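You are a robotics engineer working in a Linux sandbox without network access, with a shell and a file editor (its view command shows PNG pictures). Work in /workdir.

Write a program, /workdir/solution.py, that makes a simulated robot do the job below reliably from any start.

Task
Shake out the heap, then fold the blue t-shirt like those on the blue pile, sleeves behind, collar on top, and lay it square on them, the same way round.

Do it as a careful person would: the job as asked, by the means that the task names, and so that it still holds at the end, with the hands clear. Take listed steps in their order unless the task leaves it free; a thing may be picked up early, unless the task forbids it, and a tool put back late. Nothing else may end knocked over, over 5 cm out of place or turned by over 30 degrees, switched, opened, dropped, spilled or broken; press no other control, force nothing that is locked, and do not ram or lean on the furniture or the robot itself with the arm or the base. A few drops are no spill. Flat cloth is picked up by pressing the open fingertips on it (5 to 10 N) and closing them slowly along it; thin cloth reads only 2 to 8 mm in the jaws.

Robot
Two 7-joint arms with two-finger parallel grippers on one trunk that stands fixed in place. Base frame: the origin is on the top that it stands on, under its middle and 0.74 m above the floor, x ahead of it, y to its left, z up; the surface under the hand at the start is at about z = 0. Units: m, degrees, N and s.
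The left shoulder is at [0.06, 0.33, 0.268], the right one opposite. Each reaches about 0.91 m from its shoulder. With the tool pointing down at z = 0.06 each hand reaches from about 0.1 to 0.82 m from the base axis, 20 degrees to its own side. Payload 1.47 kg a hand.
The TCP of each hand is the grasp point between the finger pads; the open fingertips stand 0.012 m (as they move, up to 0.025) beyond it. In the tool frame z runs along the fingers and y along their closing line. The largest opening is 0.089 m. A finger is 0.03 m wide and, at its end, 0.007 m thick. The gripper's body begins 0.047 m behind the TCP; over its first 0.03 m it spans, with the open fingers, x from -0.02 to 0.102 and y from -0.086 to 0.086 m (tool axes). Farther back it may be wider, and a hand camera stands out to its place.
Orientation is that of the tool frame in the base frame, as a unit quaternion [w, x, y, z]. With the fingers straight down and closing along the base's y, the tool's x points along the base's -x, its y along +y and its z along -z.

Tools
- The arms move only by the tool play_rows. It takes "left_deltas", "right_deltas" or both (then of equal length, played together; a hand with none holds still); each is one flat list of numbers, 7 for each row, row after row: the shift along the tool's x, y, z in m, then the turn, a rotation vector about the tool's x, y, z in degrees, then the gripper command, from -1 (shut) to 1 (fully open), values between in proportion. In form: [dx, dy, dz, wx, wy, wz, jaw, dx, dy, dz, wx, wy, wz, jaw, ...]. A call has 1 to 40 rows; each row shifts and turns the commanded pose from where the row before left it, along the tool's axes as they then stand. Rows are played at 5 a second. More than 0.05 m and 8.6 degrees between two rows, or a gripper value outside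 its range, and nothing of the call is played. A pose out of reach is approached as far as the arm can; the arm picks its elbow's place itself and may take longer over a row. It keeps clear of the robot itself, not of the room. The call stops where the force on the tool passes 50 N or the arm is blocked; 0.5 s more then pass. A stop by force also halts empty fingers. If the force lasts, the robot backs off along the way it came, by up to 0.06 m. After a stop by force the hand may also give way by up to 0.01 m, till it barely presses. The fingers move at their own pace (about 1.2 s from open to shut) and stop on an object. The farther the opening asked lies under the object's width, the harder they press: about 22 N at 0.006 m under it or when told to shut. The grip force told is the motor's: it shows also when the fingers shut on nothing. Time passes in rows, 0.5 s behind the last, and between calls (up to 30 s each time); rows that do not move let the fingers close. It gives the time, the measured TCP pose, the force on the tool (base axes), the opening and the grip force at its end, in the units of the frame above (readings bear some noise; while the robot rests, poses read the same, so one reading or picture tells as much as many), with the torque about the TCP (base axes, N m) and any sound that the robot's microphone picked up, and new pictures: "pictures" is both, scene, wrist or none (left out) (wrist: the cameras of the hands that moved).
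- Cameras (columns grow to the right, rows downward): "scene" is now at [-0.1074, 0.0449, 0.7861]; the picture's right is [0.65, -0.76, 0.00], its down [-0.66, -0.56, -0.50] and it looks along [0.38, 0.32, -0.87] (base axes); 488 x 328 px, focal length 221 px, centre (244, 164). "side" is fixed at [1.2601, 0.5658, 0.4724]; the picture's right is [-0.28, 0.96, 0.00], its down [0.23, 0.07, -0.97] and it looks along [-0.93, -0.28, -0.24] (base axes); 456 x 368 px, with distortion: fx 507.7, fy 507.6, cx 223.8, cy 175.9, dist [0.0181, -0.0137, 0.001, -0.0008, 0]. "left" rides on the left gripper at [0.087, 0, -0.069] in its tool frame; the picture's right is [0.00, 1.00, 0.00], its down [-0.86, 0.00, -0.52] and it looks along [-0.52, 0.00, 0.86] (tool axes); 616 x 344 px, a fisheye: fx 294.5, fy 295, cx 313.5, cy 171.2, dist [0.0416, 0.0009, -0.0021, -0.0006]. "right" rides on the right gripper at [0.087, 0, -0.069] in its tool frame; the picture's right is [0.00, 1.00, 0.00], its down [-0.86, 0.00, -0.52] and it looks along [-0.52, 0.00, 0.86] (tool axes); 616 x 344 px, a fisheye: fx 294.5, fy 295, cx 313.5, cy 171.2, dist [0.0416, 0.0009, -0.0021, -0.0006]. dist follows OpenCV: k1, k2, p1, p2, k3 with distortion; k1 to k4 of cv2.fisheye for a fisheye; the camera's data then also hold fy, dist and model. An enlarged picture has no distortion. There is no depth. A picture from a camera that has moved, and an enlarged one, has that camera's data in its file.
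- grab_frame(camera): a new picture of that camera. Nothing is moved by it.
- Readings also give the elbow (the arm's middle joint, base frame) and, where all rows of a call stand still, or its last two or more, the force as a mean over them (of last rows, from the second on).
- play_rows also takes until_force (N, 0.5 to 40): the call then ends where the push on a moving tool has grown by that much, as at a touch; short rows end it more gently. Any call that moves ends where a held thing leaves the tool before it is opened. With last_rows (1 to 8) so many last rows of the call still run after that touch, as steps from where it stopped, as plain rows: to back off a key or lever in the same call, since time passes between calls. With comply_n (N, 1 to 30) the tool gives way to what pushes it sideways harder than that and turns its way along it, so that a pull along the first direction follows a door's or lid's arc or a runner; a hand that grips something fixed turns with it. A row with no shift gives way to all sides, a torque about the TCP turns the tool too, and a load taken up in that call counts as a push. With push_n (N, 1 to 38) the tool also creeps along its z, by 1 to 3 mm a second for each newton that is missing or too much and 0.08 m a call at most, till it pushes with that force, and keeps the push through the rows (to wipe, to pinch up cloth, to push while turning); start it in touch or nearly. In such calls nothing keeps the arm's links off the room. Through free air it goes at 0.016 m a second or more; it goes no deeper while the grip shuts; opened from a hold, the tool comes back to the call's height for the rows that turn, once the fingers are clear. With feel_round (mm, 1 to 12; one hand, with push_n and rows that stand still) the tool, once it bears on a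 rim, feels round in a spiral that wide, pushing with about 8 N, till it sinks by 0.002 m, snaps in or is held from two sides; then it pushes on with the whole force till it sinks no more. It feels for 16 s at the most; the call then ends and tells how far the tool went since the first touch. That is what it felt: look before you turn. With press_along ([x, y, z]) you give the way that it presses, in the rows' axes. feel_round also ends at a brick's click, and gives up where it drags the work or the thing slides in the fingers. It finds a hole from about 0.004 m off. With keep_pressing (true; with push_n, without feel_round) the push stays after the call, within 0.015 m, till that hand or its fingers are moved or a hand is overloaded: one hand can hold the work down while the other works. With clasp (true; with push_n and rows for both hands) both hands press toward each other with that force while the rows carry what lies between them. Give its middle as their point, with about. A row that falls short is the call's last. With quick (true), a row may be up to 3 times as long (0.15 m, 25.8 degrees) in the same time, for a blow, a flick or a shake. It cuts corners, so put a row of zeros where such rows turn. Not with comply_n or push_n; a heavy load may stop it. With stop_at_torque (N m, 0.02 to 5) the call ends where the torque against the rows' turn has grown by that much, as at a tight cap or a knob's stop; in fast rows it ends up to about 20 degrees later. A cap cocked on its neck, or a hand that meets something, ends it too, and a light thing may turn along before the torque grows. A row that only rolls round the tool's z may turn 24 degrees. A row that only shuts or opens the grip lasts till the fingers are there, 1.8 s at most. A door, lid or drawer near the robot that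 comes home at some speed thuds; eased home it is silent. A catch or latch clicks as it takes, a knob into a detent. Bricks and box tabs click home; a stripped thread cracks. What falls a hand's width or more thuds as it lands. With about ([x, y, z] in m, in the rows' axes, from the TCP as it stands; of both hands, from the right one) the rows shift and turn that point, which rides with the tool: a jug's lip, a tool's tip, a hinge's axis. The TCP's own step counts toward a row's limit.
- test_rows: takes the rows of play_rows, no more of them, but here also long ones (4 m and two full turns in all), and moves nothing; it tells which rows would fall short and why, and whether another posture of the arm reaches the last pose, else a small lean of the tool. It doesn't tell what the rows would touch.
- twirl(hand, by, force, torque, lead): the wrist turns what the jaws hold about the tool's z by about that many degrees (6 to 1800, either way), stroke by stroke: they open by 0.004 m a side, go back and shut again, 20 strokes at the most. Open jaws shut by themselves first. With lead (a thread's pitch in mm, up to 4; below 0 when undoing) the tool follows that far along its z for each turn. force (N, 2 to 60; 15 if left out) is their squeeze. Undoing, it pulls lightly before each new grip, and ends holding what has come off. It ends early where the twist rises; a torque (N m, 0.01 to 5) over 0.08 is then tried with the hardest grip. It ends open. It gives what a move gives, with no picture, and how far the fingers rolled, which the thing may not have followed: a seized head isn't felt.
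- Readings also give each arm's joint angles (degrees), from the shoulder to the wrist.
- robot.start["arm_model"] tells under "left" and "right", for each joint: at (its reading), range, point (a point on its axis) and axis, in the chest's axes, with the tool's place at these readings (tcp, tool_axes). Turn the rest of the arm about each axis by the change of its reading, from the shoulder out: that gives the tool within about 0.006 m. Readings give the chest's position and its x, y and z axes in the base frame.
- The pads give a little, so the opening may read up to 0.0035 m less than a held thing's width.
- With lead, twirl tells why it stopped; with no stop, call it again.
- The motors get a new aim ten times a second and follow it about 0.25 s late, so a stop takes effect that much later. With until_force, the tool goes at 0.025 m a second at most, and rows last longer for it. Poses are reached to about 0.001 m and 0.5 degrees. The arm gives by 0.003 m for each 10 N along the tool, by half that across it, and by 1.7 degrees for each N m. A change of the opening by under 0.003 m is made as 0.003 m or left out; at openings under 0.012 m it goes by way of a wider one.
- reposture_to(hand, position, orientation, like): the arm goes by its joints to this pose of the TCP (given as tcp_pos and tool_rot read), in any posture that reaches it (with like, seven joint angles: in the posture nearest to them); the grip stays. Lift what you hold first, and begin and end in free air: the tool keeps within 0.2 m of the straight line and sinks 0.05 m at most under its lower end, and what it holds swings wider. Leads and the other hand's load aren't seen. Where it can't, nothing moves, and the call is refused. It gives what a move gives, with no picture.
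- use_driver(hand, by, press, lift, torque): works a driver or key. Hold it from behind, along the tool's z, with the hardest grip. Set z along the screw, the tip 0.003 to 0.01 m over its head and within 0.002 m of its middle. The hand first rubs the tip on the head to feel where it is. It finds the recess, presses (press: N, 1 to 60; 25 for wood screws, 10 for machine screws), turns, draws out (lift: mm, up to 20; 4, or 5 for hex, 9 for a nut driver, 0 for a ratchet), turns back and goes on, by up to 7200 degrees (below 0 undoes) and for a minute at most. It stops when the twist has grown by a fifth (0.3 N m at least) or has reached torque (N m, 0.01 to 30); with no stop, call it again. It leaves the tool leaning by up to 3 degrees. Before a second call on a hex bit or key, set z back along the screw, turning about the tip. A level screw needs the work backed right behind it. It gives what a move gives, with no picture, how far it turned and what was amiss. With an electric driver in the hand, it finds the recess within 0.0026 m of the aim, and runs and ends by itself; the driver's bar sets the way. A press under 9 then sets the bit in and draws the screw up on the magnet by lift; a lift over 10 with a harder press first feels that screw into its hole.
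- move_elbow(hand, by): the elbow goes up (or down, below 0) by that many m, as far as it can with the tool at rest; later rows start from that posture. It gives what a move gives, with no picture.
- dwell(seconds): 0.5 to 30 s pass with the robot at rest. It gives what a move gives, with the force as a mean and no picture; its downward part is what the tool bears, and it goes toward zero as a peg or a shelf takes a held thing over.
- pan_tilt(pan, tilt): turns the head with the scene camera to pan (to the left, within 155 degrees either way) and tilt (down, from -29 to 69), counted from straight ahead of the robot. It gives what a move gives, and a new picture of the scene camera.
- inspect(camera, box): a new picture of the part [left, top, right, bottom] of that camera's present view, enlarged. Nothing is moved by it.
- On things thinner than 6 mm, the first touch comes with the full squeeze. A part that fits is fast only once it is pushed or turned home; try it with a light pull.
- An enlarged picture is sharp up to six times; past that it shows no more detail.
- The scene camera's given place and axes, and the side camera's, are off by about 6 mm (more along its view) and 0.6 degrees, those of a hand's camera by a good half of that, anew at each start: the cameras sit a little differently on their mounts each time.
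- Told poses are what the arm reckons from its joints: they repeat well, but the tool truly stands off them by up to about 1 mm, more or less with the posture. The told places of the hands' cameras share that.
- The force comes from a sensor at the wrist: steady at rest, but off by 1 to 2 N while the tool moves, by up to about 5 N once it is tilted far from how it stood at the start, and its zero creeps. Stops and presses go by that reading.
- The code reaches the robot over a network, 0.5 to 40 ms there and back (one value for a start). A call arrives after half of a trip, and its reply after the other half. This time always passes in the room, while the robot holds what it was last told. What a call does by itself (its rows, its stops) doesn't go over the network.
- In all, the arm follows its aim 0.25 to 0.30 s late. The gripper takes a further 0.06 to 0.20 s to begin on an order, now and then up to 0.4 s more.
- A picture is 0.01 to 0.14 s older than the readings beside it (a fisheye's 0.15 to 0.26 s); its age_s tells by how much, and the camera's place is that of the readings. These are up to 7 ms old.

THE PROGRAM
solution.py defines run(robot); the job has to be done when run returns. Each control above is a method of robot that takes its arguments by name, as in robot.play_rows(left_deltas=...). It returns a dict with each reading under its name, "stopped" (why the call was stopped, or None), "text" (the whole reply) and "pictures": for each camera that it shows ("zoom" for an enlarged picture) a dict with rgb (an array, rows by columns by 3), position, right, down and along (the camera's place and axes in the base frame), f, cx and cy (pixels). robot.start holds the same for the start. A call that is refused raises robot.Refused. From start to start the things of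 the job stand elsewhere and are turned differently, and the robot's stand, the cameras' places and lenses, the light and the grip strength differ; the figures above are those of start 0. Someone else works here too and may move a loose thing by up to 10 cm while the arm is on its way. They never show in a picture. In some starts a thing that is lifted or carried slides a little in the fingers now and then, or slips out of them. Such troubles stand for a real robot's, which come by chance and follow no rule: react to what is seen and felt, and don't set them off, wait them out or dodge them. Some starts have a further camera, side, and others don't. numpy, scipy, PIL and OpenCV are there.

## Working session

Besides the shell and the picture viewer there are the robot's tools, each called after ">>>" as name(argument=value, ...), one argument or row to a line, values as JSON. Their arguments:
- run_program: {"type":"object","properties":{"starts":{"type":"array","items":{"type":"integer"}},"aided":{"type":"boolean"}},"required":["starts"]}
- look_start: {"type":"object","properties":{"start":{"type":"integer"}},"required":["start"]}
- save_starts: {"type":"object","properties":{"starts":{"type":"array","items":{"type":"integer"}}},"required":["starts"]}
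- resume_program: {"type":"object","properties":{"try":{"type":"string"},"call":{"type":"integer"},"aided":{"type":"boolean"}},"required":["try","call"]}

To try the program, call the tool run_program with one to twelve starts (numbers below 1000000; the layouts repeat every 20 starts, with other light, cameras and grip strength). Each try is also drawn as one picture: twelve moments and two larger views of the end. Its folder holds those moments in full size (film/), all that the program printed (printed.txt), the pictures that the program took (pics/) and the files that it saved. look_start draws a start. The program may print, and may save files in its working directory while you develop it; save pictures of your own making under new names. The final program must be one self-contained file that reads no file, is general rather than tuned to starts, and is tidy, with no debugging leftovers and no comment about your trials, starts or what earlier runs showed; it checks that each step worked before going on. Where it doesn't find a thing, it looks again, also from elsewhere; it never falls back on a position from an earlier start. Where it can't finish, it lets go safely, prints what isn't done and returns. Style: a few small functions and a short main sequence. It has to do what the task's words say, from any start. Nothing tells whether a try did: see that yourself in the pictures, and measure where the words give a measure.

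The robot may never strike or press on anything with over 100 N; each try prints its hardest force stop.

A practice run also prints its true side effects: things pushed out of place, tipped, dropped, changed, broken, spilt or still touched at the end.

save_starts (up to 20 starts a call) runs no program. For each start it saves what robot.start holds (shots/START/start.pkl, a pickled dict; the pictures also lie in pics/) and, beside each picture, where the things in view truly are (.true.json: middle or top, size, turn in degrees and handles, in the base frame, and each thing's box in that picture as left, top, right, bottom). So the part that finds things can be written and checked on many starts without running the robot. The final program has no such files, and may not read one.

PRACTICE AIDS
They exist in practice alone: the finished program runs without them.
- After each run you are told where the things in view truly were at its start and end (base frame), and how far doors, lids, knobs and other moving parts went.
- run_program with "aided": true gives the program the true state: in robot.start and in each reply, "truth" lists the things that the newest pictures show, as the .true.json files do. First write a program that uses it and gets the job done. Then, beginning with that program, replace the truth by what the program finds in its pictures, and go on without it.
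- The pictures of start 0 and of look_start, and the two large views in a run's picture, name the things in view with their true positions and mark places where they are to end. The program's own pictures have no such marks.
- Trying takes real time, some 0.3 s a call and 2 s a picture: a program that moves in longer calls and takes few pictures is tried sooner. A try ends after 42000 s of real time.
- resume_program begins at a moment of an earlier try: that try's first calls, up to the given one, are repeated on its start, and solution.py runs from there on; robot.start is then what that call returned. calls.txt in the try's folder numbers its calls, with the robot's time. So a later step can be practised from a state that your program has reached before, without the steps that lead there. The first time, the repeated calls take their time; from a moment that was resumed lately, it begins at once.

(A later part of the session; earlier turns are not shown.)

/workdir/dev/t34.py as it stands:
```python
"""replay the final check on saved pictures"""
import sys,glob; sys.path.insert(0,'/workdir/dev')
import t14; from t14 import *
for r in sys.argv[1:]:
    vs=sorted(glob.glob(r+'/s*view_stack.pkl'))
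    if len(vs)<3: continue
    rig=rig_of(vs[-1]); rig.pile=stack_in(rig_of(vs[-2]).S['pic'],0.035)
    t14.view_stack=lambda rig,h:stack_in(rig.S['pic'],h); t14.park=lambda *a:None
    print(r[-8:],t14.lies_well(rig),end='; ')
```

>>> run_program(
  starts=[403,409,411,419,401,406],
  aided=true,
)

```text
start 403: the program ran to its end; ended at 357 s after 152 calls; force stops 0; side effects: none; picture: runs/028_start403/film.png
truly, at the start (base frame, m): blue t-shirt middle [0.358, 0.152, 0.044], its own corners (two of the hem, then the upper outer ends) [[0.452, 0.16, 0.003], [0.348, 0.134, 0.002], [0.439, 0.278, 0.012], [0.427, 0.093, 0.001]], the middle of its top edge [0.249, 0.184, 0.005], 12% lying open; folded blue t-shirt middle [0.351, 0.543, 0.029], turned 92.0 degrees; folded blue t-shirt middle [0.345, 0.549, 0.009], turned 90.0 degrees
truly, at the end (base frame, m): blue t-shirt middle [0.366, 0.551, 0.052], its own corners (two of the hem, then the upper outer ends) [[0.306, 0.468, 0.041], [0.258, 0.592, 0.041], [0.183, 0.658, 0.033], [0.371, 0.461, 0.04]], the middle of its top edge [0.201, 0.496, 0.041], 29% lying open; green shorts middle [0.395, -0.564, 0.04], its own corners (two of the hem, then the upper outer ends) [[0.338, -0.381, 0.031], [0.323, -0.398, 0.042], [0.242, -0.512, 0.034], [0.243, -0.501, 0.043]], the middle of its top edge [0.234, -0.692, 0.049], 33% lying open; folded blue t-shirt middle [0.351, 0.543, 0.029], turned 92.0 degrees; folded green shorts middle [0.373, -0.549, 0.024], turned 91.0 degrees; folded blue t-shirt middle [0.345, 0.549, 0.009], turned 90.0 degrees; folded green shorts middle [0.391, -0.535, 0.008], turned 89.0 degrees

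start 409: the program ran to its end; ended at 352 s after 153 calls; force stops 0; side effects: none; picture: runs/028_start409/film.png
truly, at the start (base frame, m): blue t-shirt middle [0.358, 0.152, 0.044], its own corners (two of the hem, then the upper outer ends) [[0.452, 0.16, 0.003], [0.348, 0.134, 0.002], [0.439, 0.278, 0.012], [0.427, 0.093, 0.001]], the middle of its top edge [0.249, 0.184, 0.005], 12% lying open; folded blue t-shirt middle [0.366, 0.506, 0.029], turned 88.0 degrees; folded blue t-shirt middle [0.36, 0.517, 0.009], turned 86.0 degrees
truly, at the end (base frame, m): blue t-shirt middle [0.393, 0.515, 0.051], its own corners (two of the hem, then the upper outer ends) [[0.278, 0.452, 0.041], [0.251, 0.575, 0.041], [0.388, 0.573, 0.04], [0.356, 0.441, 0.045]], the middle of its top edge [0.211, 0.552, 0.041], 28% lying open; folded blue t-shirt middle [0.366, 0.506, 0.029], turned 88.0 degrees; green shorts middle [0.395, -0.564, 0.04], its own corners (two of the hem, then the upper outer ends) [[0.338, -0.381, 0.031], [0.323, -0.398, 0.042], [0.242, -0.512, 0.033], [0.243, -0.501, 0.043]], the middle of its top edge [0.234, -0.692, 0.049], 33% lying open; folded blue t-shirt middle [0.36, 0.517, 0.009], turned 86.0 degrees; folded green shorts middle [0.373, -0.549, 0.024], turned 91.0 degrees; folded green shorts middle [0.391, -0.535, 0.008], turned 89.0 degrees

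start 411: the program ran to its end; ended at 333 s after 142 calls; force stops 0; side effects: none; picture: runs/028_start411/film.png
truly, at the start (base frame, m): blue t-shirt middle [0.358, 0.152, 0.044], its own corners (two of the hem, then the upper outer ends) [[0.452, 0.16, 0.003], [0.348, 0.134, 0.002], [0.439, 0.278, 0.012], [0.427, 0.093, 0.001]], the middle of its top edge [0.249, 0.184, 0.005], 12% lying open; folded blue t-shirt middle [0.367, 0.502, 0.029], turned 94.0 degrees; folded blue t-shirt middle [0.362, 0.507, 0.009], turned 91.0 degrees
truly, at the end (base frame, m): blue t-shirt middle [0.389, 0.511, 0.05], its own corners (two of the hem, then the upper outer ends) [[0.215, 0.457, 0.041], [0.25, 0.564, 0.041], [0.352, 0.549, 0.04], [0.365, 0.412, 0.047]], the middle of its top edge [0.21, 0.506, 0.041], 29% lying open; folded blue t-shirt middle [0.367, 0.502, 0.029], turned 94.0 degrees; green shorts middle [0.395, -0.564, 0.04], its own corners (two of the hem, then the upper outer ends) [[0.338, -0.381, 0.031], [0.323, -0.398, 0.042], [0.242, -0.512, 0.034], [0.243, -0.501, 0.043]], the middle of its top edge [0.234, -0.692, 0.049], 33% lying open; folded green shorts middle [0.373, -0.549, 0.024], turned 91.0 degrees; folded blue t-shirt middle [0.362, 0.507, 0.009], turned 91.0 degrees; folded green shorts middle [0.391, -0.535, 0.008], turned 89.0 degrees

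start 419: the program ran to its end; ended at 312 s after 140 calls; force stops 0; side effects: none; picture: runs/028_start419/film.png
truly, at the start (base frame, m): blue t-shirt middle [0.358, 0.152, 0.044], its own corners (two of the hem, then the upper outer ends) [[0.452, 0.16, 0.003], [0.348, 0.134, 0.002], [0.439, 0.278, 0.012], [0.427, 0.093, 0.001]], the middle of its top edge [0.249, 0.184, 0.005], 12% lying open; folded blue t-shirt middle [0.378, 0.483, 0.029], turned 93.0 degrees; folded blue t-shirt middle [0.373, 0.488, 0.009], turned 90.0 degrees
truly, at the end (base frame, m): blue t-shirt middle [0.405, 0.489, 0.05], its own corners (two of the hem, then the upper outer ends) [[0.249, 0.4, 0.041], [0.247, 0.574, 0.041], [0.352, 0.525, 0.041], [0.374, 0.42, 0.043]], the middle of its top edge [0.227, 0.467, 0.042], 29% lying open; folded blue t-shirt middle [0.378, 0.483, 0.029], turned 93.0 degrees; green shorts middle [0.395, -0.564, 0.04], its own corners (two of the hem, then the upper outer ends) [[0.338, -0.381, 0.031], [0.323, -0.398, 0.042], [0.242, -0.512, 0.033], [0.243, -0.501, 0.043]], the middle of its top edge [0.234, -0.692, 0.049], 33% lying open; folded blue t-shirt middle [0.373, 0.488, 0.009], turned 90.0 degrees; folded green shorts middle [0.373, -0.549, 0.024], turned 91.0 degrees; folded green shorts middle [0.391, -0.535, 0.008], turned 89.0 degrees

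start 401: the program ran to its end; ended at 320 s after 138 calls; force stops 0; side effects: none; picture: runs/028_start401/film.png
truly, at the start (base frame, m): blue t-shirt middle [0.342, 0.198, 0.044], its own corners (two of the hem, then the upper outer ends) [[0.248, 0.19, 0.004], [0.352, 0.216, 0.002], [0.261, 0.073, 0.012], [0.273, 0.257, 0.001]], the middle of its top edge [0.451, 0.166, 0.005], 12% lying open; folded blue t-shirt middle [0.371, 0.526, 0.029], turned 97.0 degrees; folded blue t-shirt middle [0.366, 0.526, 0.009], turned 95.0 degrees
truly, at the end (base frame, m): blue t-shirt middle [0.392, 0.548, 0.05], its own corners (two of the hem, then the upper outer ends) [[0.29, 0.49, 0.041], [0.22, 0.604, 0.053], [0.308, 0.582, 0.04], [0.391, 0.421, 0.044]], the middle of its top edge [0.206, 0.536, 0.041], 29% lying open; green shorts middle [0.395, -0.564, 0.04], its own corners (two of the hem, then the upper outer ends) [[0.338, -0.381, 0.031], [0.323, -0.398, 0.042], [0.242, -0.512, 0.034], [0.243, -0.501, 0.043]], the middle of its top edge [0.234, -0.692, 0.049], 33% lying open; folded blue t-shirt middle [0.371, 0.526, 0.029], turned 97.0 degrees; folded green shorts middle [0.373, -0.549, 0.024], turned 91.0 degrees; folded blue t-shirt middle [0.366, 0.526, 0.009], turned 95.0 degrees; folded green shorts middle [0.391, -0.535, 0.008], turned 89.0 degrees

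start 406: the program ran to its end; ended at 499 s after 225 calls; force stops 0; side effects: none; picture: runs/028_start406/film.png
truly, at the start (base frame, m): blue t-shirt middle [0.358, 0.177, 0.054], its own corners (two of the hem, then the upper outer ends) [[0.44, 0.138, 0.002], [0.415, 0.155, 0.002], [0.446, 0.225, 0.026], [0.435, 0.218, 0.001]], the middle of its top edge [0.328, 0.186, 0.087], 10% lying open; folded blue t-shirt middle [0.354, 0.493, 0.029], turned 91.0 degrees; folded blue t-shirt middle [0.348, 0.5, 0.009], turned 89.0 degrees; laundry tub middle [0.015, 0.585, 0.03], turned 90.0 degrees
truly, at the end (base frame, m): blue t-shirt middle [0.371, 0.499, 0.05], its own corners (two of the hem, then the upper outer ends) [[0.28, 0.429, 0.041], [0.218, 0.576, 0.055], [0.272, 0.566, 0.04], [0.379, 0.35, 0.034]], the middle of its top edge [0.187, 0.48, 0.041], 30% lying open; folded blue t-shirt middle [0.354, 0.493, 0.029], turned 91.0 degrees; green shorts middle [0.395, -0.564, 0.04], its own corners (two of the hem, then the upper outer ends) [[0.338, -0.381, 0.031], [0.323, -0.398, 0.042], [0.242, -0.512, 0.033], [0.243, -0.501, 0.043]], the middle of its top edge [0.234, -0.692, 0.049], 33% lying open; folded green shorts middle [0.373, -0.549, 0.024], turned 91.0 degrees; folded blue t-shirt middle [0.348, 0.5, 0.009], turned 89.0 degrees; folded green shorts middle [0.391, -0.535, 0.008], turned 89.0 degrees
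Not done yet: the shirt is twisted.
Not done yet: the shirt lies askew.
```

```bash
cd /workdir; for r in runs/028_*; do echo $r; grep -E "CHECK|MISS|STOP|TOP" $r/log.txt | cut -c1-220; done; python dev/t22.py last runs/028_*; python dev/t34.py runs/028_*
```

```text
runs/028_start401
TOP , 'centre': [0.39, 0.547, 0.054], 'corners': [[0.174, 0.609, 0.042], [0.265, 0.401, 0.055], [0.576, 0.449, 0.062], [0.51, 0.683, 0.063]], 't
TOP , 'centre': [0.392, 0.548, 0.05], 'corners': [[0.177, 0.611, 0.046], [0.267, 0.402, 0.05], [0.583, 0.444, 0.053], [0.524, 0.683, 0.045]], 't
CHECK False
runs/028_start403
MISS find take the folded shirt is not as wide as the pile 230.300 0.089 0.040
TOP , 'centre': [0.356, 0.551, 0.059], 'corners': [[0.155, 0.657, 0.028], [0.201, 0.423, 0.046], [0.548, 0.468, 0.044], [0.506, 0.628, 0.065]], 
TOP , 'centre': [0.366, 0.551, 0.052], 'corners': [[0.159, 0.657, 0.028], [0.272, 0.386, 0.049], [0.575, 0.476, 0.05], [0.488, 0.654, 0.047]], '
CHECK False
runs/028_start406
MISS shake_out shake_out the shirt is twisted 97.200 0.004 0.006
MISS halve halve the shirt lies askew 231.400 0.004 0.003
TOP , 'centre': [0.354, 0.501, 0.054], 'corners': [[0.196, 0.635, 0.046], [0.205, 0.37, 0.048], [0.518, 0.36, 0.059], [0.506, 0.623, 0.07]], 'to
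TOP , 'centre': [0.371, 0.499, 0.05], 'corners': [[0.2, 0.632, 0.044], [0.257, 0.34, 0.051], [0.562, 0.374, 0.054], [0.507, 0.642, 0.051]], 'top
CHECK False
runs/028_start409
TOP , 'centre': [0.386, 0.514, 0.056], 'corners': [[0.225, 0.414, 0.05], [0.519, 0.389, 0.057], [0.535, 0.617, 0.078], [0.203, 0.625, 0.044]], '
TOP , 'centre': [0.393, 0.515, 0.051], 'corners': [[0.216, 0.441, 0.041], [0.507, 0.37, 0.056], [0.571, 0.617, 0.059], [0.217, 0.631, 0.053]], '
CHECK False
runs/028_start411
TOP , 'centre': [0.383, 0.509, 0.053], 'corners': [[0.232, 0.641, 0.043], [0.233, 0.367, 0.053], [0.528, 0.392, 0.066], [0.523, 0.643, 0.077]], 
TOP , 'centre': [0.389, 0.511, 0.05], 'corners': [[0.241, 0.646, 0.05], [0.236, 0.368, 0.046], [0.556, 0.386, 0.058], [0.548, 0.644, 0.046]], 't
CHECK True
runs/028_start419
MISS lay_on_pile lay_on_pile the folded shirt sags between the hands 223.800 0.008 0.009
TOP , 'centre': [0.386, 0.49, 0.055], 'corners': [[0.229, 0.617, 0.038], [0.252, 0.33, 0.06], [0.527, 0.38, 0.07], [0.522, 0.612, 0.082]], 'top_
TOP , 'centre': [0.405, 0.489, 0.05], 'corners': [[0.244, 0.611, 0.053], [0.273, 0.324, 0.04], [0.59, 0.398, 0.055], [0.546, 0.627, 0.046]], 'to
CHECK False
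start401 False; start403 False; start406 False; start409 False; start411 True; start419 False; 
```

View /workdir/v/m.png

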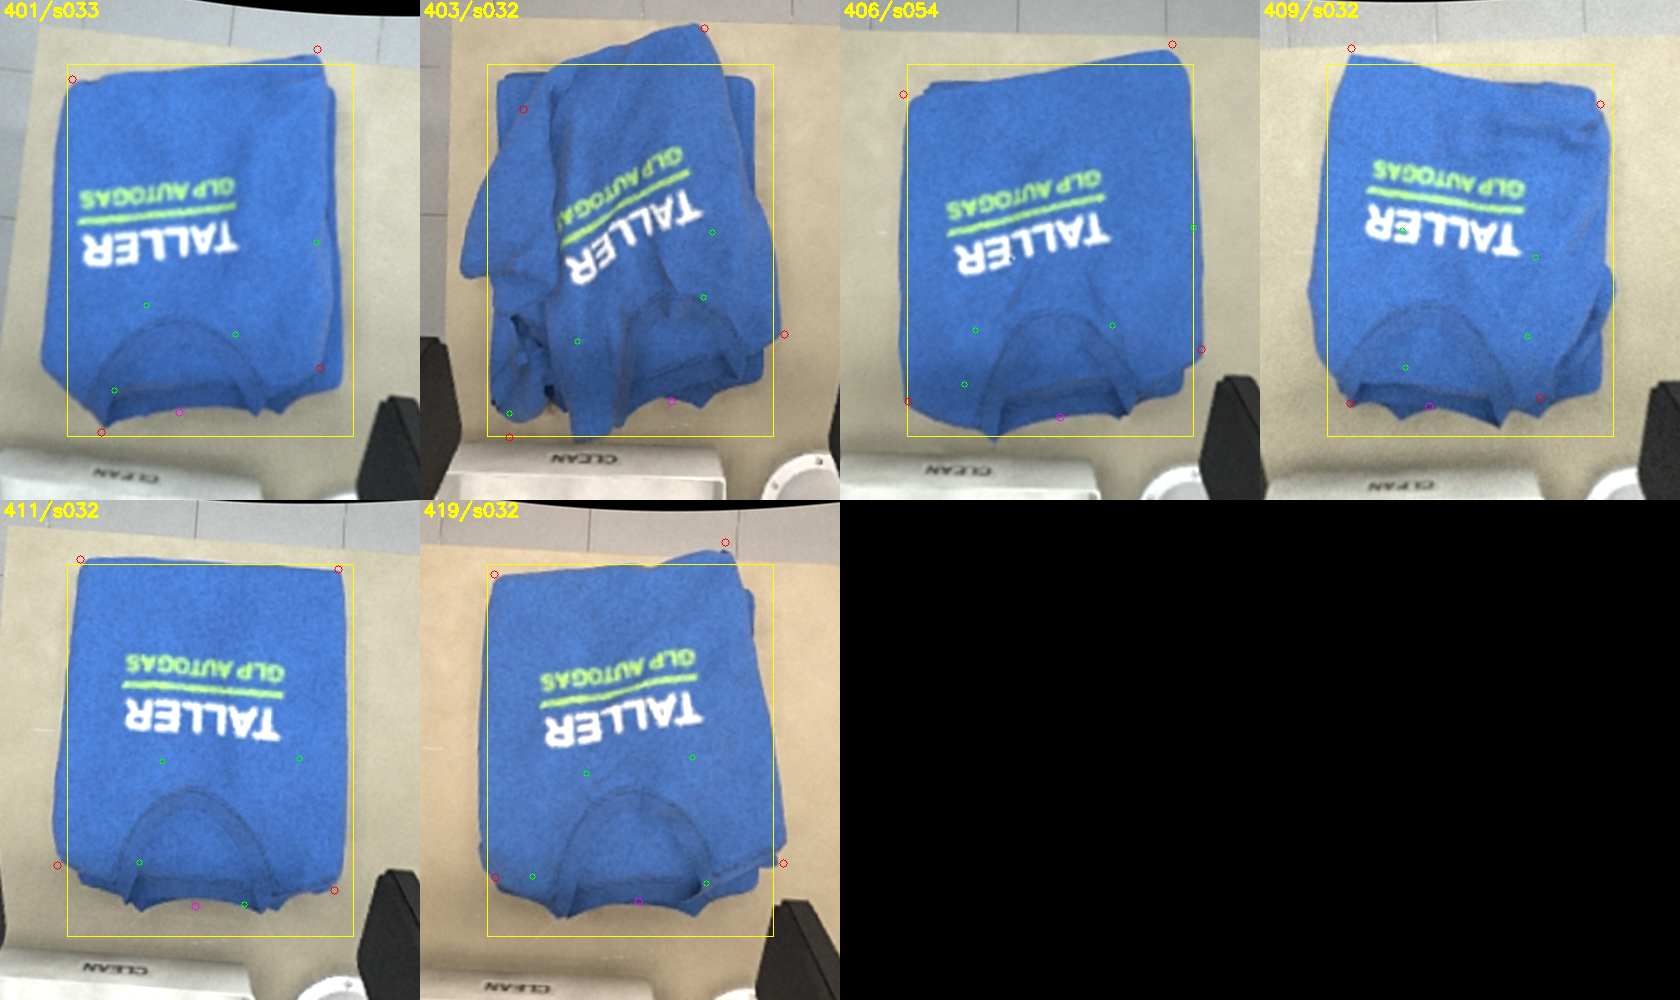

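```bash
cd /workdir; cat dev/t22.py; ls runs/028_start401/*.pkl | tr '\n' ' '; cat dev/hmap.py | head -70; cat dev/story.py
```

```text
import sys,glob,pickle,cv2,numpy as np
sys.path.insert(0,'/workdir/dev'); from mont import mont; from t14 import project, axes
def view(f,z):
    d=pickle.load(open(f,'rb')); pic=d['pic']; t=d['truth']['folded blue t-shirt']; c=np.array(t['centre'][:2]); A=axes(t['yaw']-90); res=0.001
    U,V=np.meshgrid(np.arange(0.25,-0.25,-res),np.arange(0.21,-0.21,-res),indexing='ij')
    P=c+np.stack([U,V],-1)@A.T
    uv=project(pic,np.insert(P,2,z,axis=-1)).astype(np.float32)-0.5
    im=cv2.remap(np.ascontiguousarray(pic['rgb'][:,:,::-1]),uv[...,0],uv[...,1],cv2.INTER_CUBIC)
    im=np.clip(im.astype(float)*1.3,0,255).astype(np.uint8)
    px=lambda u,v:(int((0.21-v)/res),int((0.25-u)/res))
    cv2.rectangle(im,px(0.186,0.143),px(-0.186,-0.143),(0,255,255),1)
    s=d['truth'].get('blue t-shirt')
    if s and s['centre'][1]>0.4:
        for Q in s['corners']: cv2.circle(im,px(*((np.array(Q[:2])-c)@A)),4,(0,0,255),1)
        for Q in s['own_corners']: cv2.circle(im,px(*((np.array(Q[:2])-c)@A)),3,(0,255,0),1)
        cv2.circle(im,px(*((np.array(s['neck'][:2])-c)@A)),4,(255,0,255),1)
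    cv2.putText(im,f.split('start')[1][:8],(3,16),0,0.6,(0,255,255),2)
    return im
if __name__=='__main__':
    ims=[]
    for r in sys.argv[2:]:
        fs=sorted(glob.glob(r+'/s*view_stack.pkl'))
        if sys.argv[1]=='both': ims.append(view(fs[0],0.039))
        ims.append(view(fs[-1],0.055))
    mont(ims,'/workdir/v/m.png',min(len(ims),4 if sys.argv[1]!='both' else 6),420 if sys.argv[1]!='both' else 320)
runs/028_start401/s001_calibrate.pkl runs/028_start401/s002_get_ready.pkl runs/028_start401/s003_view_stack.pkl runs/028_start401/s004_search.pkl runs/028_start401/s005_dangle.pkl runs/028_start401/s006_find.pkl runs/028_start401/s007_spread.pkl runs/028_start401/s008_find.pkl runs/028_start401/s009_spread.pkl runs/028_start401/s010_find.pkl runs/028_start401/s011_spread.pkl runs/028_start401/s012_trail.pkl runs/028_start401/s013_find.pkl runs/028_start401/s014_spread.pkl runs/028_start401/s015_trail.pkl runs/028_start401/s016_trail.pkl runs/028_start401/s017_trail.pkl runs/028_start401/s018_trail.pkl runs/028_start401/s019_halve.pkl runs/028_start401/s020_fold_sides.pkl runs/028_start401/s021_find.pkl runs/028_start401/s022_find.pkl runs/028_start401/s023_fold_sides.pkl runs/028_start401/s024_find.pkl runs/028_start401/s025_find.pkl runs/028_start401/s026_view_stack.pkl runs/028_start401/s027_find.pkl runs/028_start401/s028_lay_on_pile.pkl runs/028_start401/s029_scan.pkl runs/028_start401/s030_scan.pkl runs/028_start401/s031_scan.pkl runs/028_start401/s032_scan.pkl runs/028_start401/s033_view_stack.pkl """height maps from pairs of scan pictures: python dev/hmap.py CELLW first_of_pair.pkl ..."""
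import sys,pickle,glob,re,os,cv2,numpy as np
from scipy import ndimage as nd
sys.path.insert(0,'/workdir/dev'); from mont import mont
from t14 import project,is_blue
RES=0.0012
def samp(p,X,Y,Z):
    uv=project(p,np.stack([X,Y,Z+0*X],-1)).astype(np.float32)-0.5
    return cv2.remap(np.ascontiguousarray(p['rgb']),uv[...,0],uv[...,1],cv2.INTER_LINEAR)
def hmap(f):
    k=int(re.search(r'/s(\d+)_',f)[1]); g=glob.glob(os.path.dirname(f)+'/s%03d_*'%(k+1))[0]
    S=[pickle.load(open(x,'rb')) for x in(f,g)]; P=[s['pic'] for s in S]
    c=(np.array(P[0]['position'])+P[1]['position'])/2; cx,cy=(c[0]-0.02,c[1]-0.04) if c[1]>0.3 else (c[0]+0.02,c[1])
    X,Y=np.meshgrid(np.arange(cx+0.25,cx-0.23,-RES),np.arange(cy+0.2,cy-0.2,-RES),indexing='ij'); zs=np.arange(-0.008,0.115,0.0015)
    def hp(im): g=np.log(im.astype(np.float32).mean(-1)+8); d=cv2.GaussianBlur(g,(0,0),0.7)-cv2.GaussianBlur(g,(0,0),3); return d/np.sqrt(cv2.GaussianBlur(d*d,(0,0),3)+1e-5)
    sc=np.array([cv2.GaussianBlur(hp(samp(P[0],X,Y,z))*hp(samp(P[1],X,Y,z)),(0,0),5) for z in zs]); sc=nd.gaussian_filter1d(sc,1,axis=0)
    H=nd.median_filter(zs[sc.argmax(0)],9); Q=sc.max(0); a,b=samp(P[0],X,Y,H),samp(P[1],X,Y,H); im=np.where((Y>cy)[...,None],b,a)
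    m=nd.binary_fill_holes(nd.binary_opening(is_blue(a)&is_blue(b),iterations=3)); lab,n=nd.label(m); m=lab==lab[m.shape[0]//2,m.shape[1]//2]
    return X,Y,H,Q,im,m,S[0]['truth']
def draw(f):
    X,Y,H,Q,im,m,T=hmap(f); inner=nd.binary_erosion(m,iterations=5)&(Q>0.25); h=H[inner]; med=np.median(h); t=T.get('blue t-shirt',{})
    txt='med%.0f p5 %.0f p95 %.0f p99 %.0f top%.0f'%tuple(1000*np.array([med,*np.percentile(h,[5,95,99]),t.get('top_z',0)]))
    col=cv2.applyColorMap(np.clip((H-med+0.02)/0.05*255,0,255).astype(np.uint8),cv2.COLORMAP_JET); col[~m|(Q<0.2)]=40
    out=np.hstack([np.clip(im[...,::-1]*1.25,0,255).astype(np.uint8),col]); px=lambda p:(int((Y[0,0]-p[1])/RES),int((X[0,0]-p[0])/RES))
    p=T.get('folded blue t-shirt')
    if p and Y.mean()>0.3:
        a=np.radians(p['yaw']-90); R=np.array([[np.cos(a),-np.sin(a)],[np.sin(a),np.cos(a)]])
        cv2.polylines(out,[np.array([px(p['centre'][:2]+R@v) for v in([.18,.143],[.18,-.143],[-.18,-.143],[-.18,.143])])],True,(0,255,255),1)
    name=re.search(r'(\d+)_start(\d+)/s(\d+)',f); name='%s_%s/%s'%name.groups(); print(name,txt)
    cv2.putText(out,name+' '+txt,(3,18),0,0.62,(0,255,255),2); return out
if __name__=='__main__': mont([draw(f) for f in sys.argv[3:]],'/workdir/v/m.png',int(sys.argv[1]),int(sys.argv[2]))
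import sys,re,glob
sys.path.insert(0,'/workdir/dev'); from t17 import role,rig_of
for d in sys.argv[1:]:
    out=[]
    for l in open(d+'/log.txt'):
        w=l.split(); t=re.search(r't=(\d+)',l); wd=re.search(r'w=([\d.]+),([\d.]+)',l); g=lambda k:(re.search(' '+k+r'=(\S+)',l) or [0,'?'])[1]
        ws=wd and '%d/%d'%(float(wd[1])*1000+.5,float(wd[2])*1000+.5)
        if w[0]=='dangle' and 'other=' in l: out.append(f"D{w[4][5].upper()}{w[3][3:6]}")
        elif w[0]=='snap' and w[2]=='spread':
            r=rig_of(glob.glob(d+'/s%03d_*'%int(w[1]))[0]); out.append(f"<{w[1]}:{role(r) if r.S['truth'] else ''} {r.span():.2f}>".replace(' 0.',' .'))
        elif w[0]=='pinch' and 'True' not in w[3]: out.append('X'+ws)
        elif w[0]=='trail': out.append(f"[d{g('depth')[1:4]} n{g('_')}]")
        elif w[0]=='swap_to_lowest' and 'hand=' in l: out.append(f"low{g('hand')[0].upper()}")
        elif w[0]=='swap_to_corners': out.append('corners')
        elif w[0]=='turn_round': out.append('ROUND')
        elif w[0]=='MISS': out.append(f'MISS({w[2]}:{" ".join(w[5:9])}@{w[-3][:3]})')
        elif w[0] in('STOP','flipped') or w[0]=='short' and float(w[3])>0.012: out.append(f'{w[0]}({" ".join(w[1:4])})')
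        elif w[0]=='halve': out.append('HALVE@'+t[1]+' more'+g('more')+' yaw'+g('yaw')[:4])
        elif w[0] in('fold_sides','take_packet') or w[0]=='lies_well' and 'beyond' in l: out.append(w[0][:6].upper()+'@'+t[1]+(g('beyond') if w[0]=='lies_well' else ''))
        elif w[0] in ('wall','ABORT','CHECK','VARIANT'): out.append(l.strip()[:11].replace('VARIANT ','V'))
    print(d.split('start')[-1],' '.join(out))
```

```bash
cd /workdir; cat runs/028_start403/log.txt | cut -c1-260 | grep -v "^  force" | head -120
```

```text
  reposture left 4.300
  reposture right 7.000
  snap 1 calibrate t=10.5 neck [0.249, 0.184, 0.005] top 0.144
  snap 2 get_ready t=13.1 neck [0.249, 0.184, 0.005] top 0.144
far_edge t=13.1 w=0.0884,0.0888 ->0.596
  snap 3 view_stack t=15.2 neck [0.249, 0.184, 0.005] top 0.144
get_ready t=17.2 w=0.0884,0.0888 ->None
PILE [0.36,0.547] 2.888 0.349 0.278 [0.379,0.549] 179.598 [-0.0,0.0,-0.0,0.004,0.0,-0.004]
get_ready t=17.2 w=0.0884,0.0888 ->None
  snap 4 search t=17.2 neck [0.249, 0.184, 0.005] top 0.144
pinch t=22.6 w=0.0884,0.0356 ->True
take_any t=22.6 w=0.0884,0.0356 ->right holding=(right)
  short carry right 0.012 [0.39,0.1,0.835] [8, -1, 48, 53, -13, 55, 11]
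  snap 5 dangle t=30.3 neck [0.433, 0.078, 0.508] top 0.873
dangle t=30.3 w=0.0884,0.0056 ->0.417 hand=right other=left
dangle t=30.3 w=0.0884,0.0056 ->0.417 hand=right
  snap 6 find t=39.1 neck [0.428, -0.052, 0.005] top 0.118
  slow pinch 1 rows 2.800
pinch t=44.9 w=0.0043,0.0601 ->True
  snap 7 dangle t=51.4 neck [0.469, -0.154, 0.52] top 0.854
dangle t=51.4 w=0.004,0.0601 ->0.718 hand=left other=right
dangle t=51.4 w=0.004,0.0601 ->0.718 hand=left
  snap 8 find t=56.0 neck [0.473, 0.287, 0.062] top 0.414
  slow pinch 1 rows 5.600
pinch t=64.4 w=0.004,0.005 ->True
  snap 9 spread t=77.3 neck [0.451, 0.226, 0.457] top 0.784
spread t=77.3 w=0.004,0.0043 ->None span=0.546
  snap 10 find t=86.7 neck [0.418, 0.225, 0.002] top 0.151
  slow pinch 1 rows 2.600
pinch t=92.8 w=0.005,0.0043 ->True
swap_to_lowest t=92.8 w=0.005,0.0043 ->None span=0.731 y=-0.120 z=-0.421 hand=left other=right
swap_to_lowest t=92.8 w=0.005,0.0043 ->None
  snap 11 spread t=106.3 neck [0.338, 0.261, 0.401] top 0.79
spread t=106.3 w=0.0043,0.0043 ->None span=0.326
  snap 12 find t=115.5 neck [0.458, 0.287, 0.012] top 0.151
  slow pinch 1 rows 2.500
pinch t=121.3 w=0.0043,0.004 ->True
swap_to_lowest t=121.3 w=0.0043,0.004 ->None span=0.473 y=0.051 z=-0.661 hand=right other=left
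swap_to_lowest t=121.3 w=0.0043,0.004 ->None
  snap 13 spread t=136.6 neck [0.381, -0.008, 0.603] top 0.793
spread t=136.6 w=0.0043,0.004 ->None span=0.343
  snap 14 trail t=144.2 neck [0.158, 0.014, 0.002] top 0.074
trail t=144.2 w=0.0043,0.004 ->None span=0.619 depth=0.504 heights=[0.339,0.33] rest=(0.240,0.050) beyond=0.666 _=0
  reposture right 150.500
  snap 15 find t=150.5 neck [0.158, 0.014, 0.002] top 0.065
  slow pinch 1 rows 5.600
pinch t=159.1 w=0.004,0.004 ->True
swap_to_corners t=159.1 w=0.004,0.004 ->None left=[0.189,-0.501] right=[-0.239,-0.493] tilt=0.004 depth=0.504
  snap 16 spread t=166.9 neck [0.436, -0.013, 0.097] top 0.79
spread t=166.9 w=0.004,0.004 ->None span=0.443
  snap 17 trail t=173.3 neck [0.567, -0.074, 0.002] top 0.317
trail t=173.3 w=0.0036,0.0036 ->None span=0.391 depth=0.649 heights=0.401 rest=(0.220,0.300) beyond=0.666 _=0
  snap 18 halve t=177.3 neck [0.567, -0.074, 0.002] top 0.058
halve t=184.6 w=0.0446,0.0452 ->None depth=0.649 more=0.026 fold=[0.207,-0.024] span=0.411 yaw=-4.574
  snap 19 fold_sides t=184.6 neck [0.567, -0.074, 0.002] top 0.026
ends_of t=184.6 w=0.0446,0.0452 ->([0.206,-0.03],[0.572,-0.065]) inside=[0.246,-0.031] fold=[0.206,-0.03]
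  snap 20 find t=184.6 neck [0.567, -0.074, 0.002] top 0.026
pinch t=189.9 w=0.0036,0.0452 ->True
  snap 21 find t=192.1 neck [0.565, -0.076, 0.002] top 0.039
pinch t=195.6 w=0.0036,0.0036 ->True
  snap 22 fold_sides t=205.1 neck [0.565, -0.078, 0.002] top 0.041
  snap 23 find t=205.1 neck [0.565, -0.078, 0.002] top 0.041
pinch t=211.2 w=0.0396,0.0023 ->True
  snap 24 find t=212.7 neck [0.563, -0.073, 0.002] top 0.048
pinch t=217.1 w=0.0023,0.0023 ->True
  flipped carry left [-52, -33, 120, 129, 14, 56, 51]
  flipped let_go left [-52, -33, 120, 128, 14, 56, 51]
  flipped let_go left [-40, -20, 106, 121, 2, 73, 58]
fold_sides t=226.7 w=0.0396,0.0403 ->None fold=[0.206,-0.03] top=[0.572,-0.065] middle=[0.389,-0.048] shift=[0.0,-0.006]
  snap 25 view_stack t=229.2 neck [0.56, -0.071, 0.002] top 0.046
  snap 26 find t=230.3 neck [0.56, -0.071, 0.002] top 0.046
ends_of t=230.3 w=0.0888,0.0403 ->([0.208,0.048],[0.593,0.053]) inside=[0.256,0.064] fold=[0.208,0.048]
breadth t=230.3 w=0.0888,0.0403 ->0.452 through=[0.4,0.05]
MISS find take the folded shirt is not as wide as the pile 230.300 0.089 0.040
  slow pinch 5 rows 3.300
pinch t=237.2 w=0.0056,0.0076 ->True
GRIPS 0.005 0.0073
  slow pinch 5 rows 3.400
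pinch t=247.5 w=0.004,0.0073 ->True
GRIPS 0.004 0.0073
pinch t=258.4 w=0.005,0.0073 ->True
firm_up t=258.4 w=0.005,0.0073 ->None _=1 thin=(left)
take_packet t=258.4 w=0.005,0.0073 ->([0.208,0.048],[0.593,0.053]) ends=([0.208,0.048],[0.593,0.053]) yaws=(82,120)
GRIPS 0.0043 0.0073
  snap 27 lay_on_pile t=261.4 neck [0.352, -0.033, 0.108] top 0.474
hangs_folded t=261.4 w=0.0043,0.0073 ->True length=0.385 top=0.039 bottom=-0.385
GRIPS 0.0043 0.0073
  short carry left 0.010 [0.505,0.601,0.075] [-26, 48, 4, 68, -15, 96, 73]
GRIPS 0.0043 0.0063
  slow let_go 1 rows 2.400
  short let_go left 0.013 [0.529,0.586,0.183] [-24, 45, 2, 54, -15, 109, 70]
lay_on_pile t=280.8 w=0.0353,0.0353 ->None fold=[0.208,0.048] top=[0.593,0.053] skew=16.150 frame=[[0.995,-0.096],[0.096,0.995]] length=0.385 offsets=(0.041,-0.051)
  snap 28 scan t=283.0 neck [0.19, 0.502, 0.041] top 0.121
  snap 29 scan t=284.4 neck [0.19, 0.502, 0.041] top 0.121
TOP , 'centre': [0.356, 0.551, 0.059], 'corners': [[0.155, 0.657, 0.028], [0.201, 0.423, 0.046], [0.548, 0.468, 0.044], [0.506, 0.628, 0.065]], 
  slow smooth 295 rows 65.500
  snap 30 scan t=351.7 neck [0.201, 0.496, 0.041] top 0.088
  snap 31 scan t=353.3 neck [0.201, 0.496, 0.041] top 0.088
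TOP , 'centre': [0.366, 0.551, 0.052], 'corners': [[0.159, 0.657, 0.028], [0.272, 0.386, 0.049], [0.575, 0.476, 0.05], [0.488, 0.654, 0.047]], '
  snap 32 view_stack t=355.4 neck [0.201, 0.496, 0.041] top 0.088
lies_well t=357.3 w=0.0888,0.0353 ->False fold=0.039 left=0.022 right=0.011 sticking_out=0.028 logo_off=[0.0,0.0]
CHECK False
lies_well t=357.3 w=0.0888,0.0353 ->None
ABORT _ 357.300
wall 3463.606
```

```bash
cd /workdir; python dev/story.py runs/028_*; cat dev/orth.py; python dev/orth.py 5 380 $(for r in 403 401 406 409 419 411; do d=runs/028_start$r; n=$(ls $d/s*_fold_sides.pkl | tail -2); k=$(ls $d/s*_lay_on_pile.pkl | tail -1 | sed 's/.*\/s0*\([0-9]*\)_.*/\1/'); echo $n $(ls $d/s$(printf %03d $((k-3)))_*) $(ls $d/s$(printf %03d $((k-1)))_*) $(ls $d/s$(printf %03d $k)_*); done)
```

```text
401 DR.75 <7:H003 T202 .66> lowR <9:H003 T300 .45> lowL <11:T200 T300 .64> [d.52 n0] corners <14:H101 H001 .42> [d.67 n3] HALVE@169 more0.035 yaw-9.8 flipped(park left [-122,) flipped(carry left [-57,) flipped(let_go left [-57,) flipped(let_go left [-50,) FOLD_S@213 TAKE_P@224 CHECK False ABORT _ 319 wall 2989.8
403 DR.41 DL.71 <9:T302 H101 .73> lowL <11:T200 H101 .47> lowR <13:T200 T301 .62> [d.50 n0] corners <16:H101 H002 .41> [d.64 n0] HALVE@184 more0.026 yaw-4.5 flipped(carry left [-52,) flipped(let_go left [-52,) flipped(let_go left [-40,) FOLD_S@226 MISS(take:shirt is not as@230) TAKE_P@258 short(let_go left 0.013) CHECK False ABORT _ 357 wall 3463.6
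406 short(carry right 0.018) DR.27 DL.66 <9:T200 H004 .62> lowL <11:T301 H004 .30> MISS(shake_out:is twisted 97.200 0.004@97.) DL.75 <14:T301 H102 .72> lowL <16:T201 H102 .50> lowR <18:T201 T301 .62> [d.50 n0] corners <21:H102 H002 .42> [d.64 n3] MISS(halve:lies askew 231.400 0.004@231) HALVE@231 more? yaw-13. DL.75 <28:H101 T301 .74> lowL <30:T201 T301 .66> [d.47 n2] corners <35:H101 H002 .41> [d.65 n3] HALVE@353 more0.027 yaw-11. flipped(carry left [-52,) flipped(let_go left [-52,) FOLD_S@393 TAKE_P@406 CHECK False ABORT _ 499 wall 4983.2
409 short(carry right 0.016) DR.35 DL.75 <9:H000 T200 .68> lowR <11:H000 T301 .47> lowL <13:T201 T301 .64> [d.50 n0] corners <16:H101 H001 .40> [d.69 n0] HALVE@176 more0.037 yaw-1.9 flipped(park left [-121,) flipped(carry left [-49,) flipped(let_go left [-49,) flipped(let_go left [-32,) FOLD_S@222 TAKE_P@257 CHECK False ABORT _ 352 wall 3548.2
411 DR.42 DL.69 <9:H001 T200 .70> lowR <11:H001 T300 .46> lowL <13:T200 T300 .63> [d.51 n0] corners <16:H101 H002 .42> [d.68 n0] HALVE@184 more0.052 yaw0.38 flipped(park left [-124,) flipped(carry left [-48,) flipped(let_go left [-48,) FOLD_S@228 TAKE_P@241 CHECK True ABORT _ 332 wall 3263.3
419 DR.39 DL.75 <9:T301 H102 .69> lowL <11:T200 H103 .42> lowR <13:T200 T300 .64> [d.50 n0] corners <16:H101 H002 .41> [d.66 n0] HALVE@172 more0.049 yaw-3.8 flipped(carry left [-52,) flipped(let_go left [-52,) FOLD_S@210 TAKE_P@220 MISS(lay_on_pile:shirt sags between the@223) CHECK False ABORT _ 312 wall 3161.9
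import sys,pickle,cv2,re,os,numpy as np
sys.path.insert(0,'/workdir/dev'); from mont import mont; from vis import project
def orth(f,z=0.003,res=0.001,x=(0.0,0.7),y=(-0.45,0.72),marks=True):
    d=pickle.load(open(f,'rb')); pic=d['pic']
    GX,GY=np.meshgrid(np.arange(x[1],x[0],-res),np.arange(y[1],y[0],-res),indexing='ij')
    uv=project(pic,np.stack([GX,GY,np.full_like(GX,z)],-1)).astype(np.float32)-0.5
    im=cv2.remap(np.ascontiguousarray(pic['rgb'][:,:,::-1]),uv[...,0],uv[...,1],cv2.INTER_CUBIC)
    px=lambda X,Y:(int((y[1]-Y)/res),int((x[1]-X)/res))
    for X in np.arange(0,0.71,0.1):
        for Y in np.arange(-0.7,0.71,0.1):
            cv2.drawMarker(im,px(X,Y),(0,0,0) if abs(Y)>1e-6 else (0,0,255),cv2.MARKER_CROSS,7,1)
    t=d['truth'].get('blue t-shirt')
    if t and marks:
        for P,c in zip(t['own_corners']+[t['neck']],[(0,0,255),(0,128,255),(0,255,0),(255,255,0),(255,0,255)]): cv2.circle(im,px(*P[:2]),5,c,1)
    cv2.putText(im,re.search(r'(\d+_start\d+)',f).group(1)+' '+os.path.basename(f)[1:-4],(3,20),0,0.7,(0,255,255),2)
    return im
if __name__=='__main__':
    cols,w=int(sys.argv[1]),int(sys.argv[2]); mont([orth(f) for f in sys.argv[3:]],'/workdir/v/m.png',cols,w)
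```

View /workdir/v/m.png

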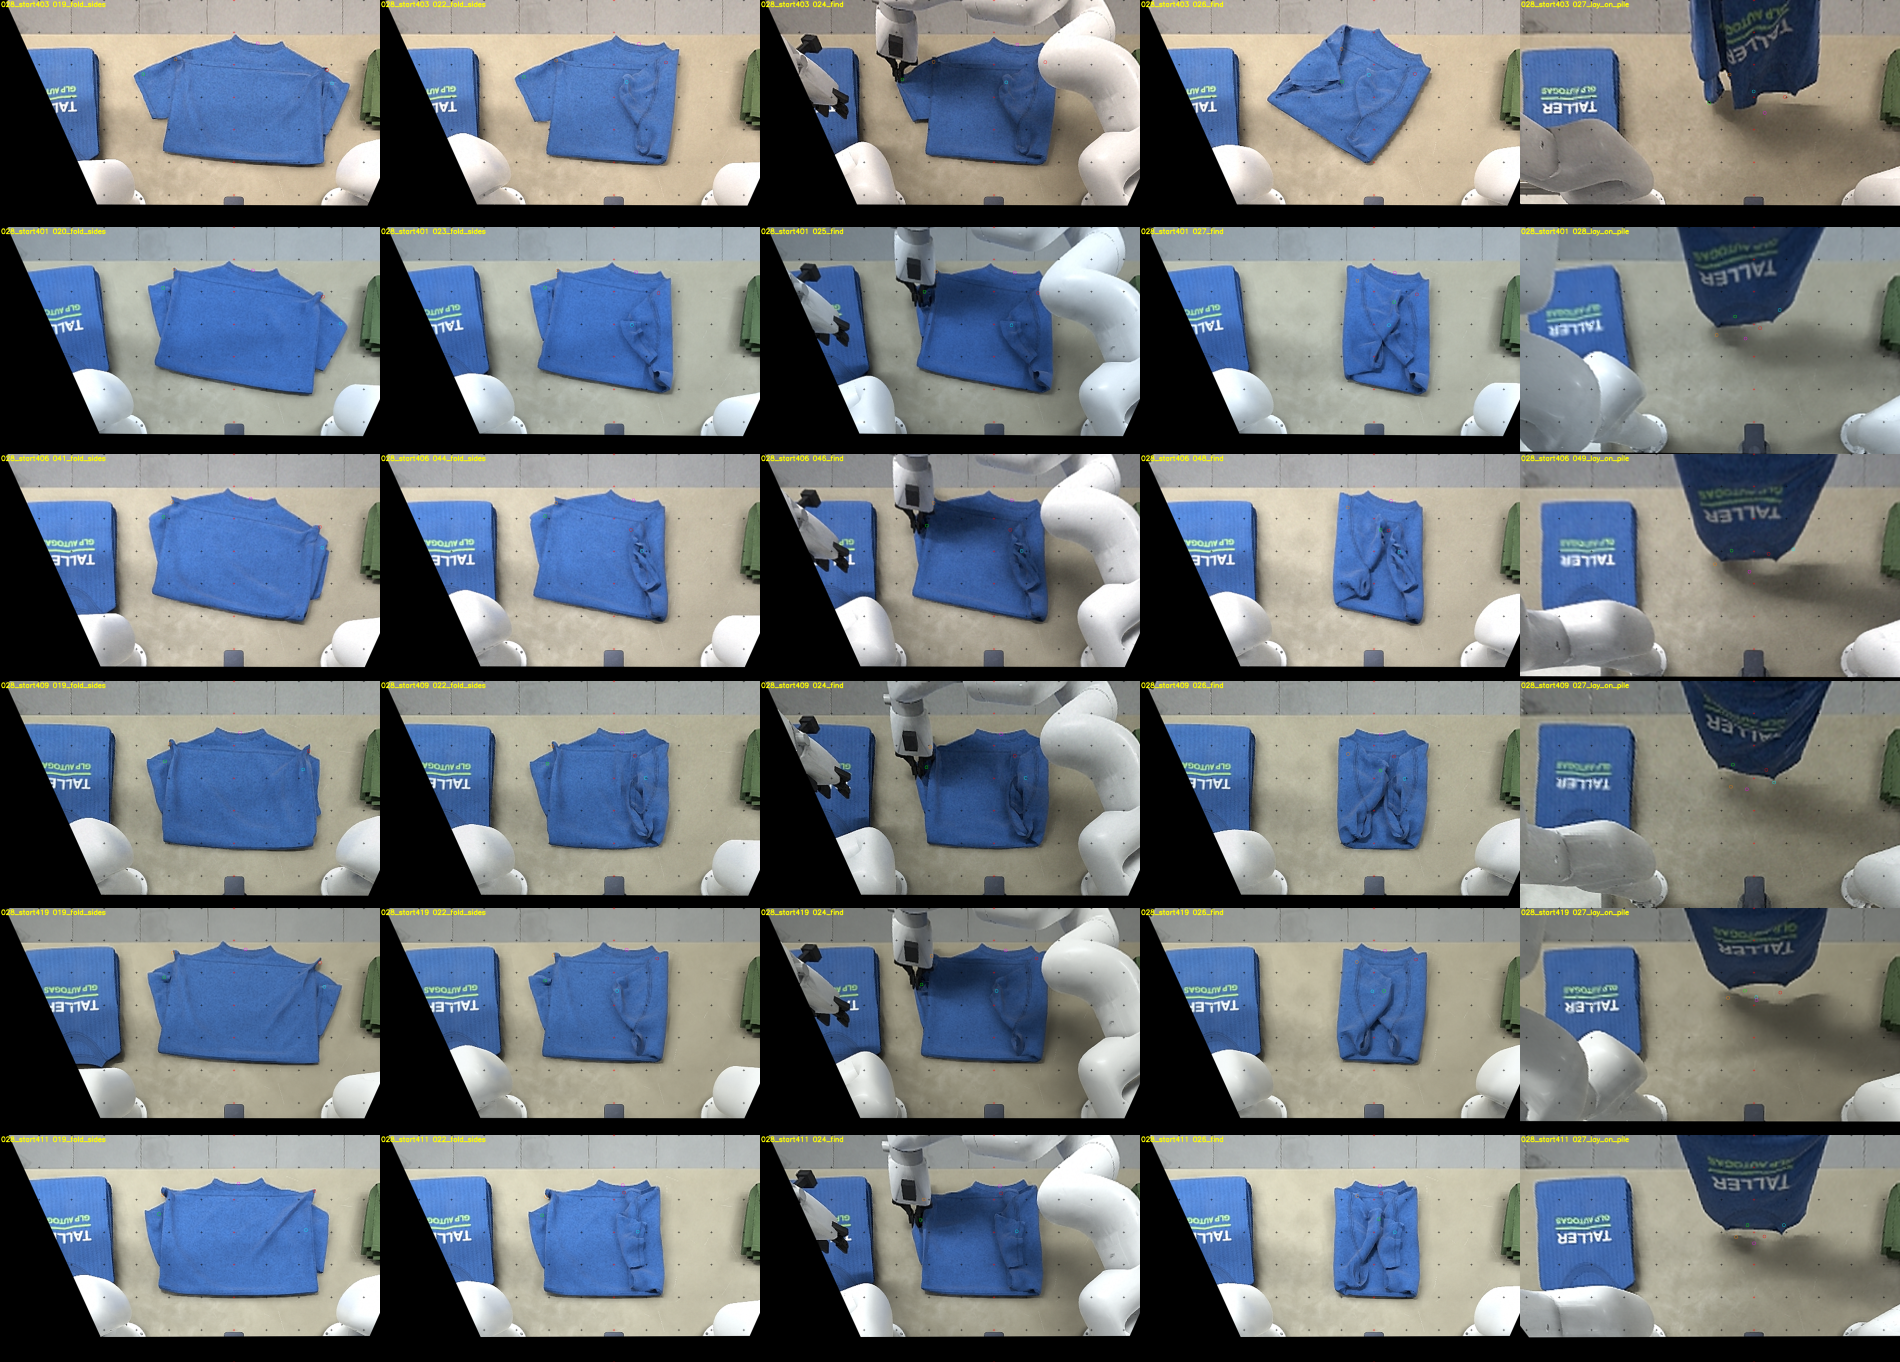

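```bash
cd /workdir; python dev/hmap.py 2 800 $(for r in 401 406 409 411 419; do ls runs/028_start$r/s*_scan.pkl | sed -n '1p;3p'; done)
```

```text
028_401/029 med64 p5 44 p95 76 p99 77 top84
028_401/031 med56 p5 44 p95 67 p99 70 top75
028_406/050 med64 p5 46 p95 76 p99 101 top83
028_406/052 med55 p5 44 p95 67 p99 70 top73
028_409/028 med73 p5 56 p95 91 p99 94 top96
028_409/030 med62 p5 50 p95 70 p99 73 top78
028_411/028 med59 p5 38 p95 71 p99 100 top82
028_411/030 med52 p5 41 p95 61 p99 65 top72
028_419/028 med62 p5 41 p95 77 p99 82 top94
028_419/030 med53 p5 40 p95 64 p99 67 top74
```

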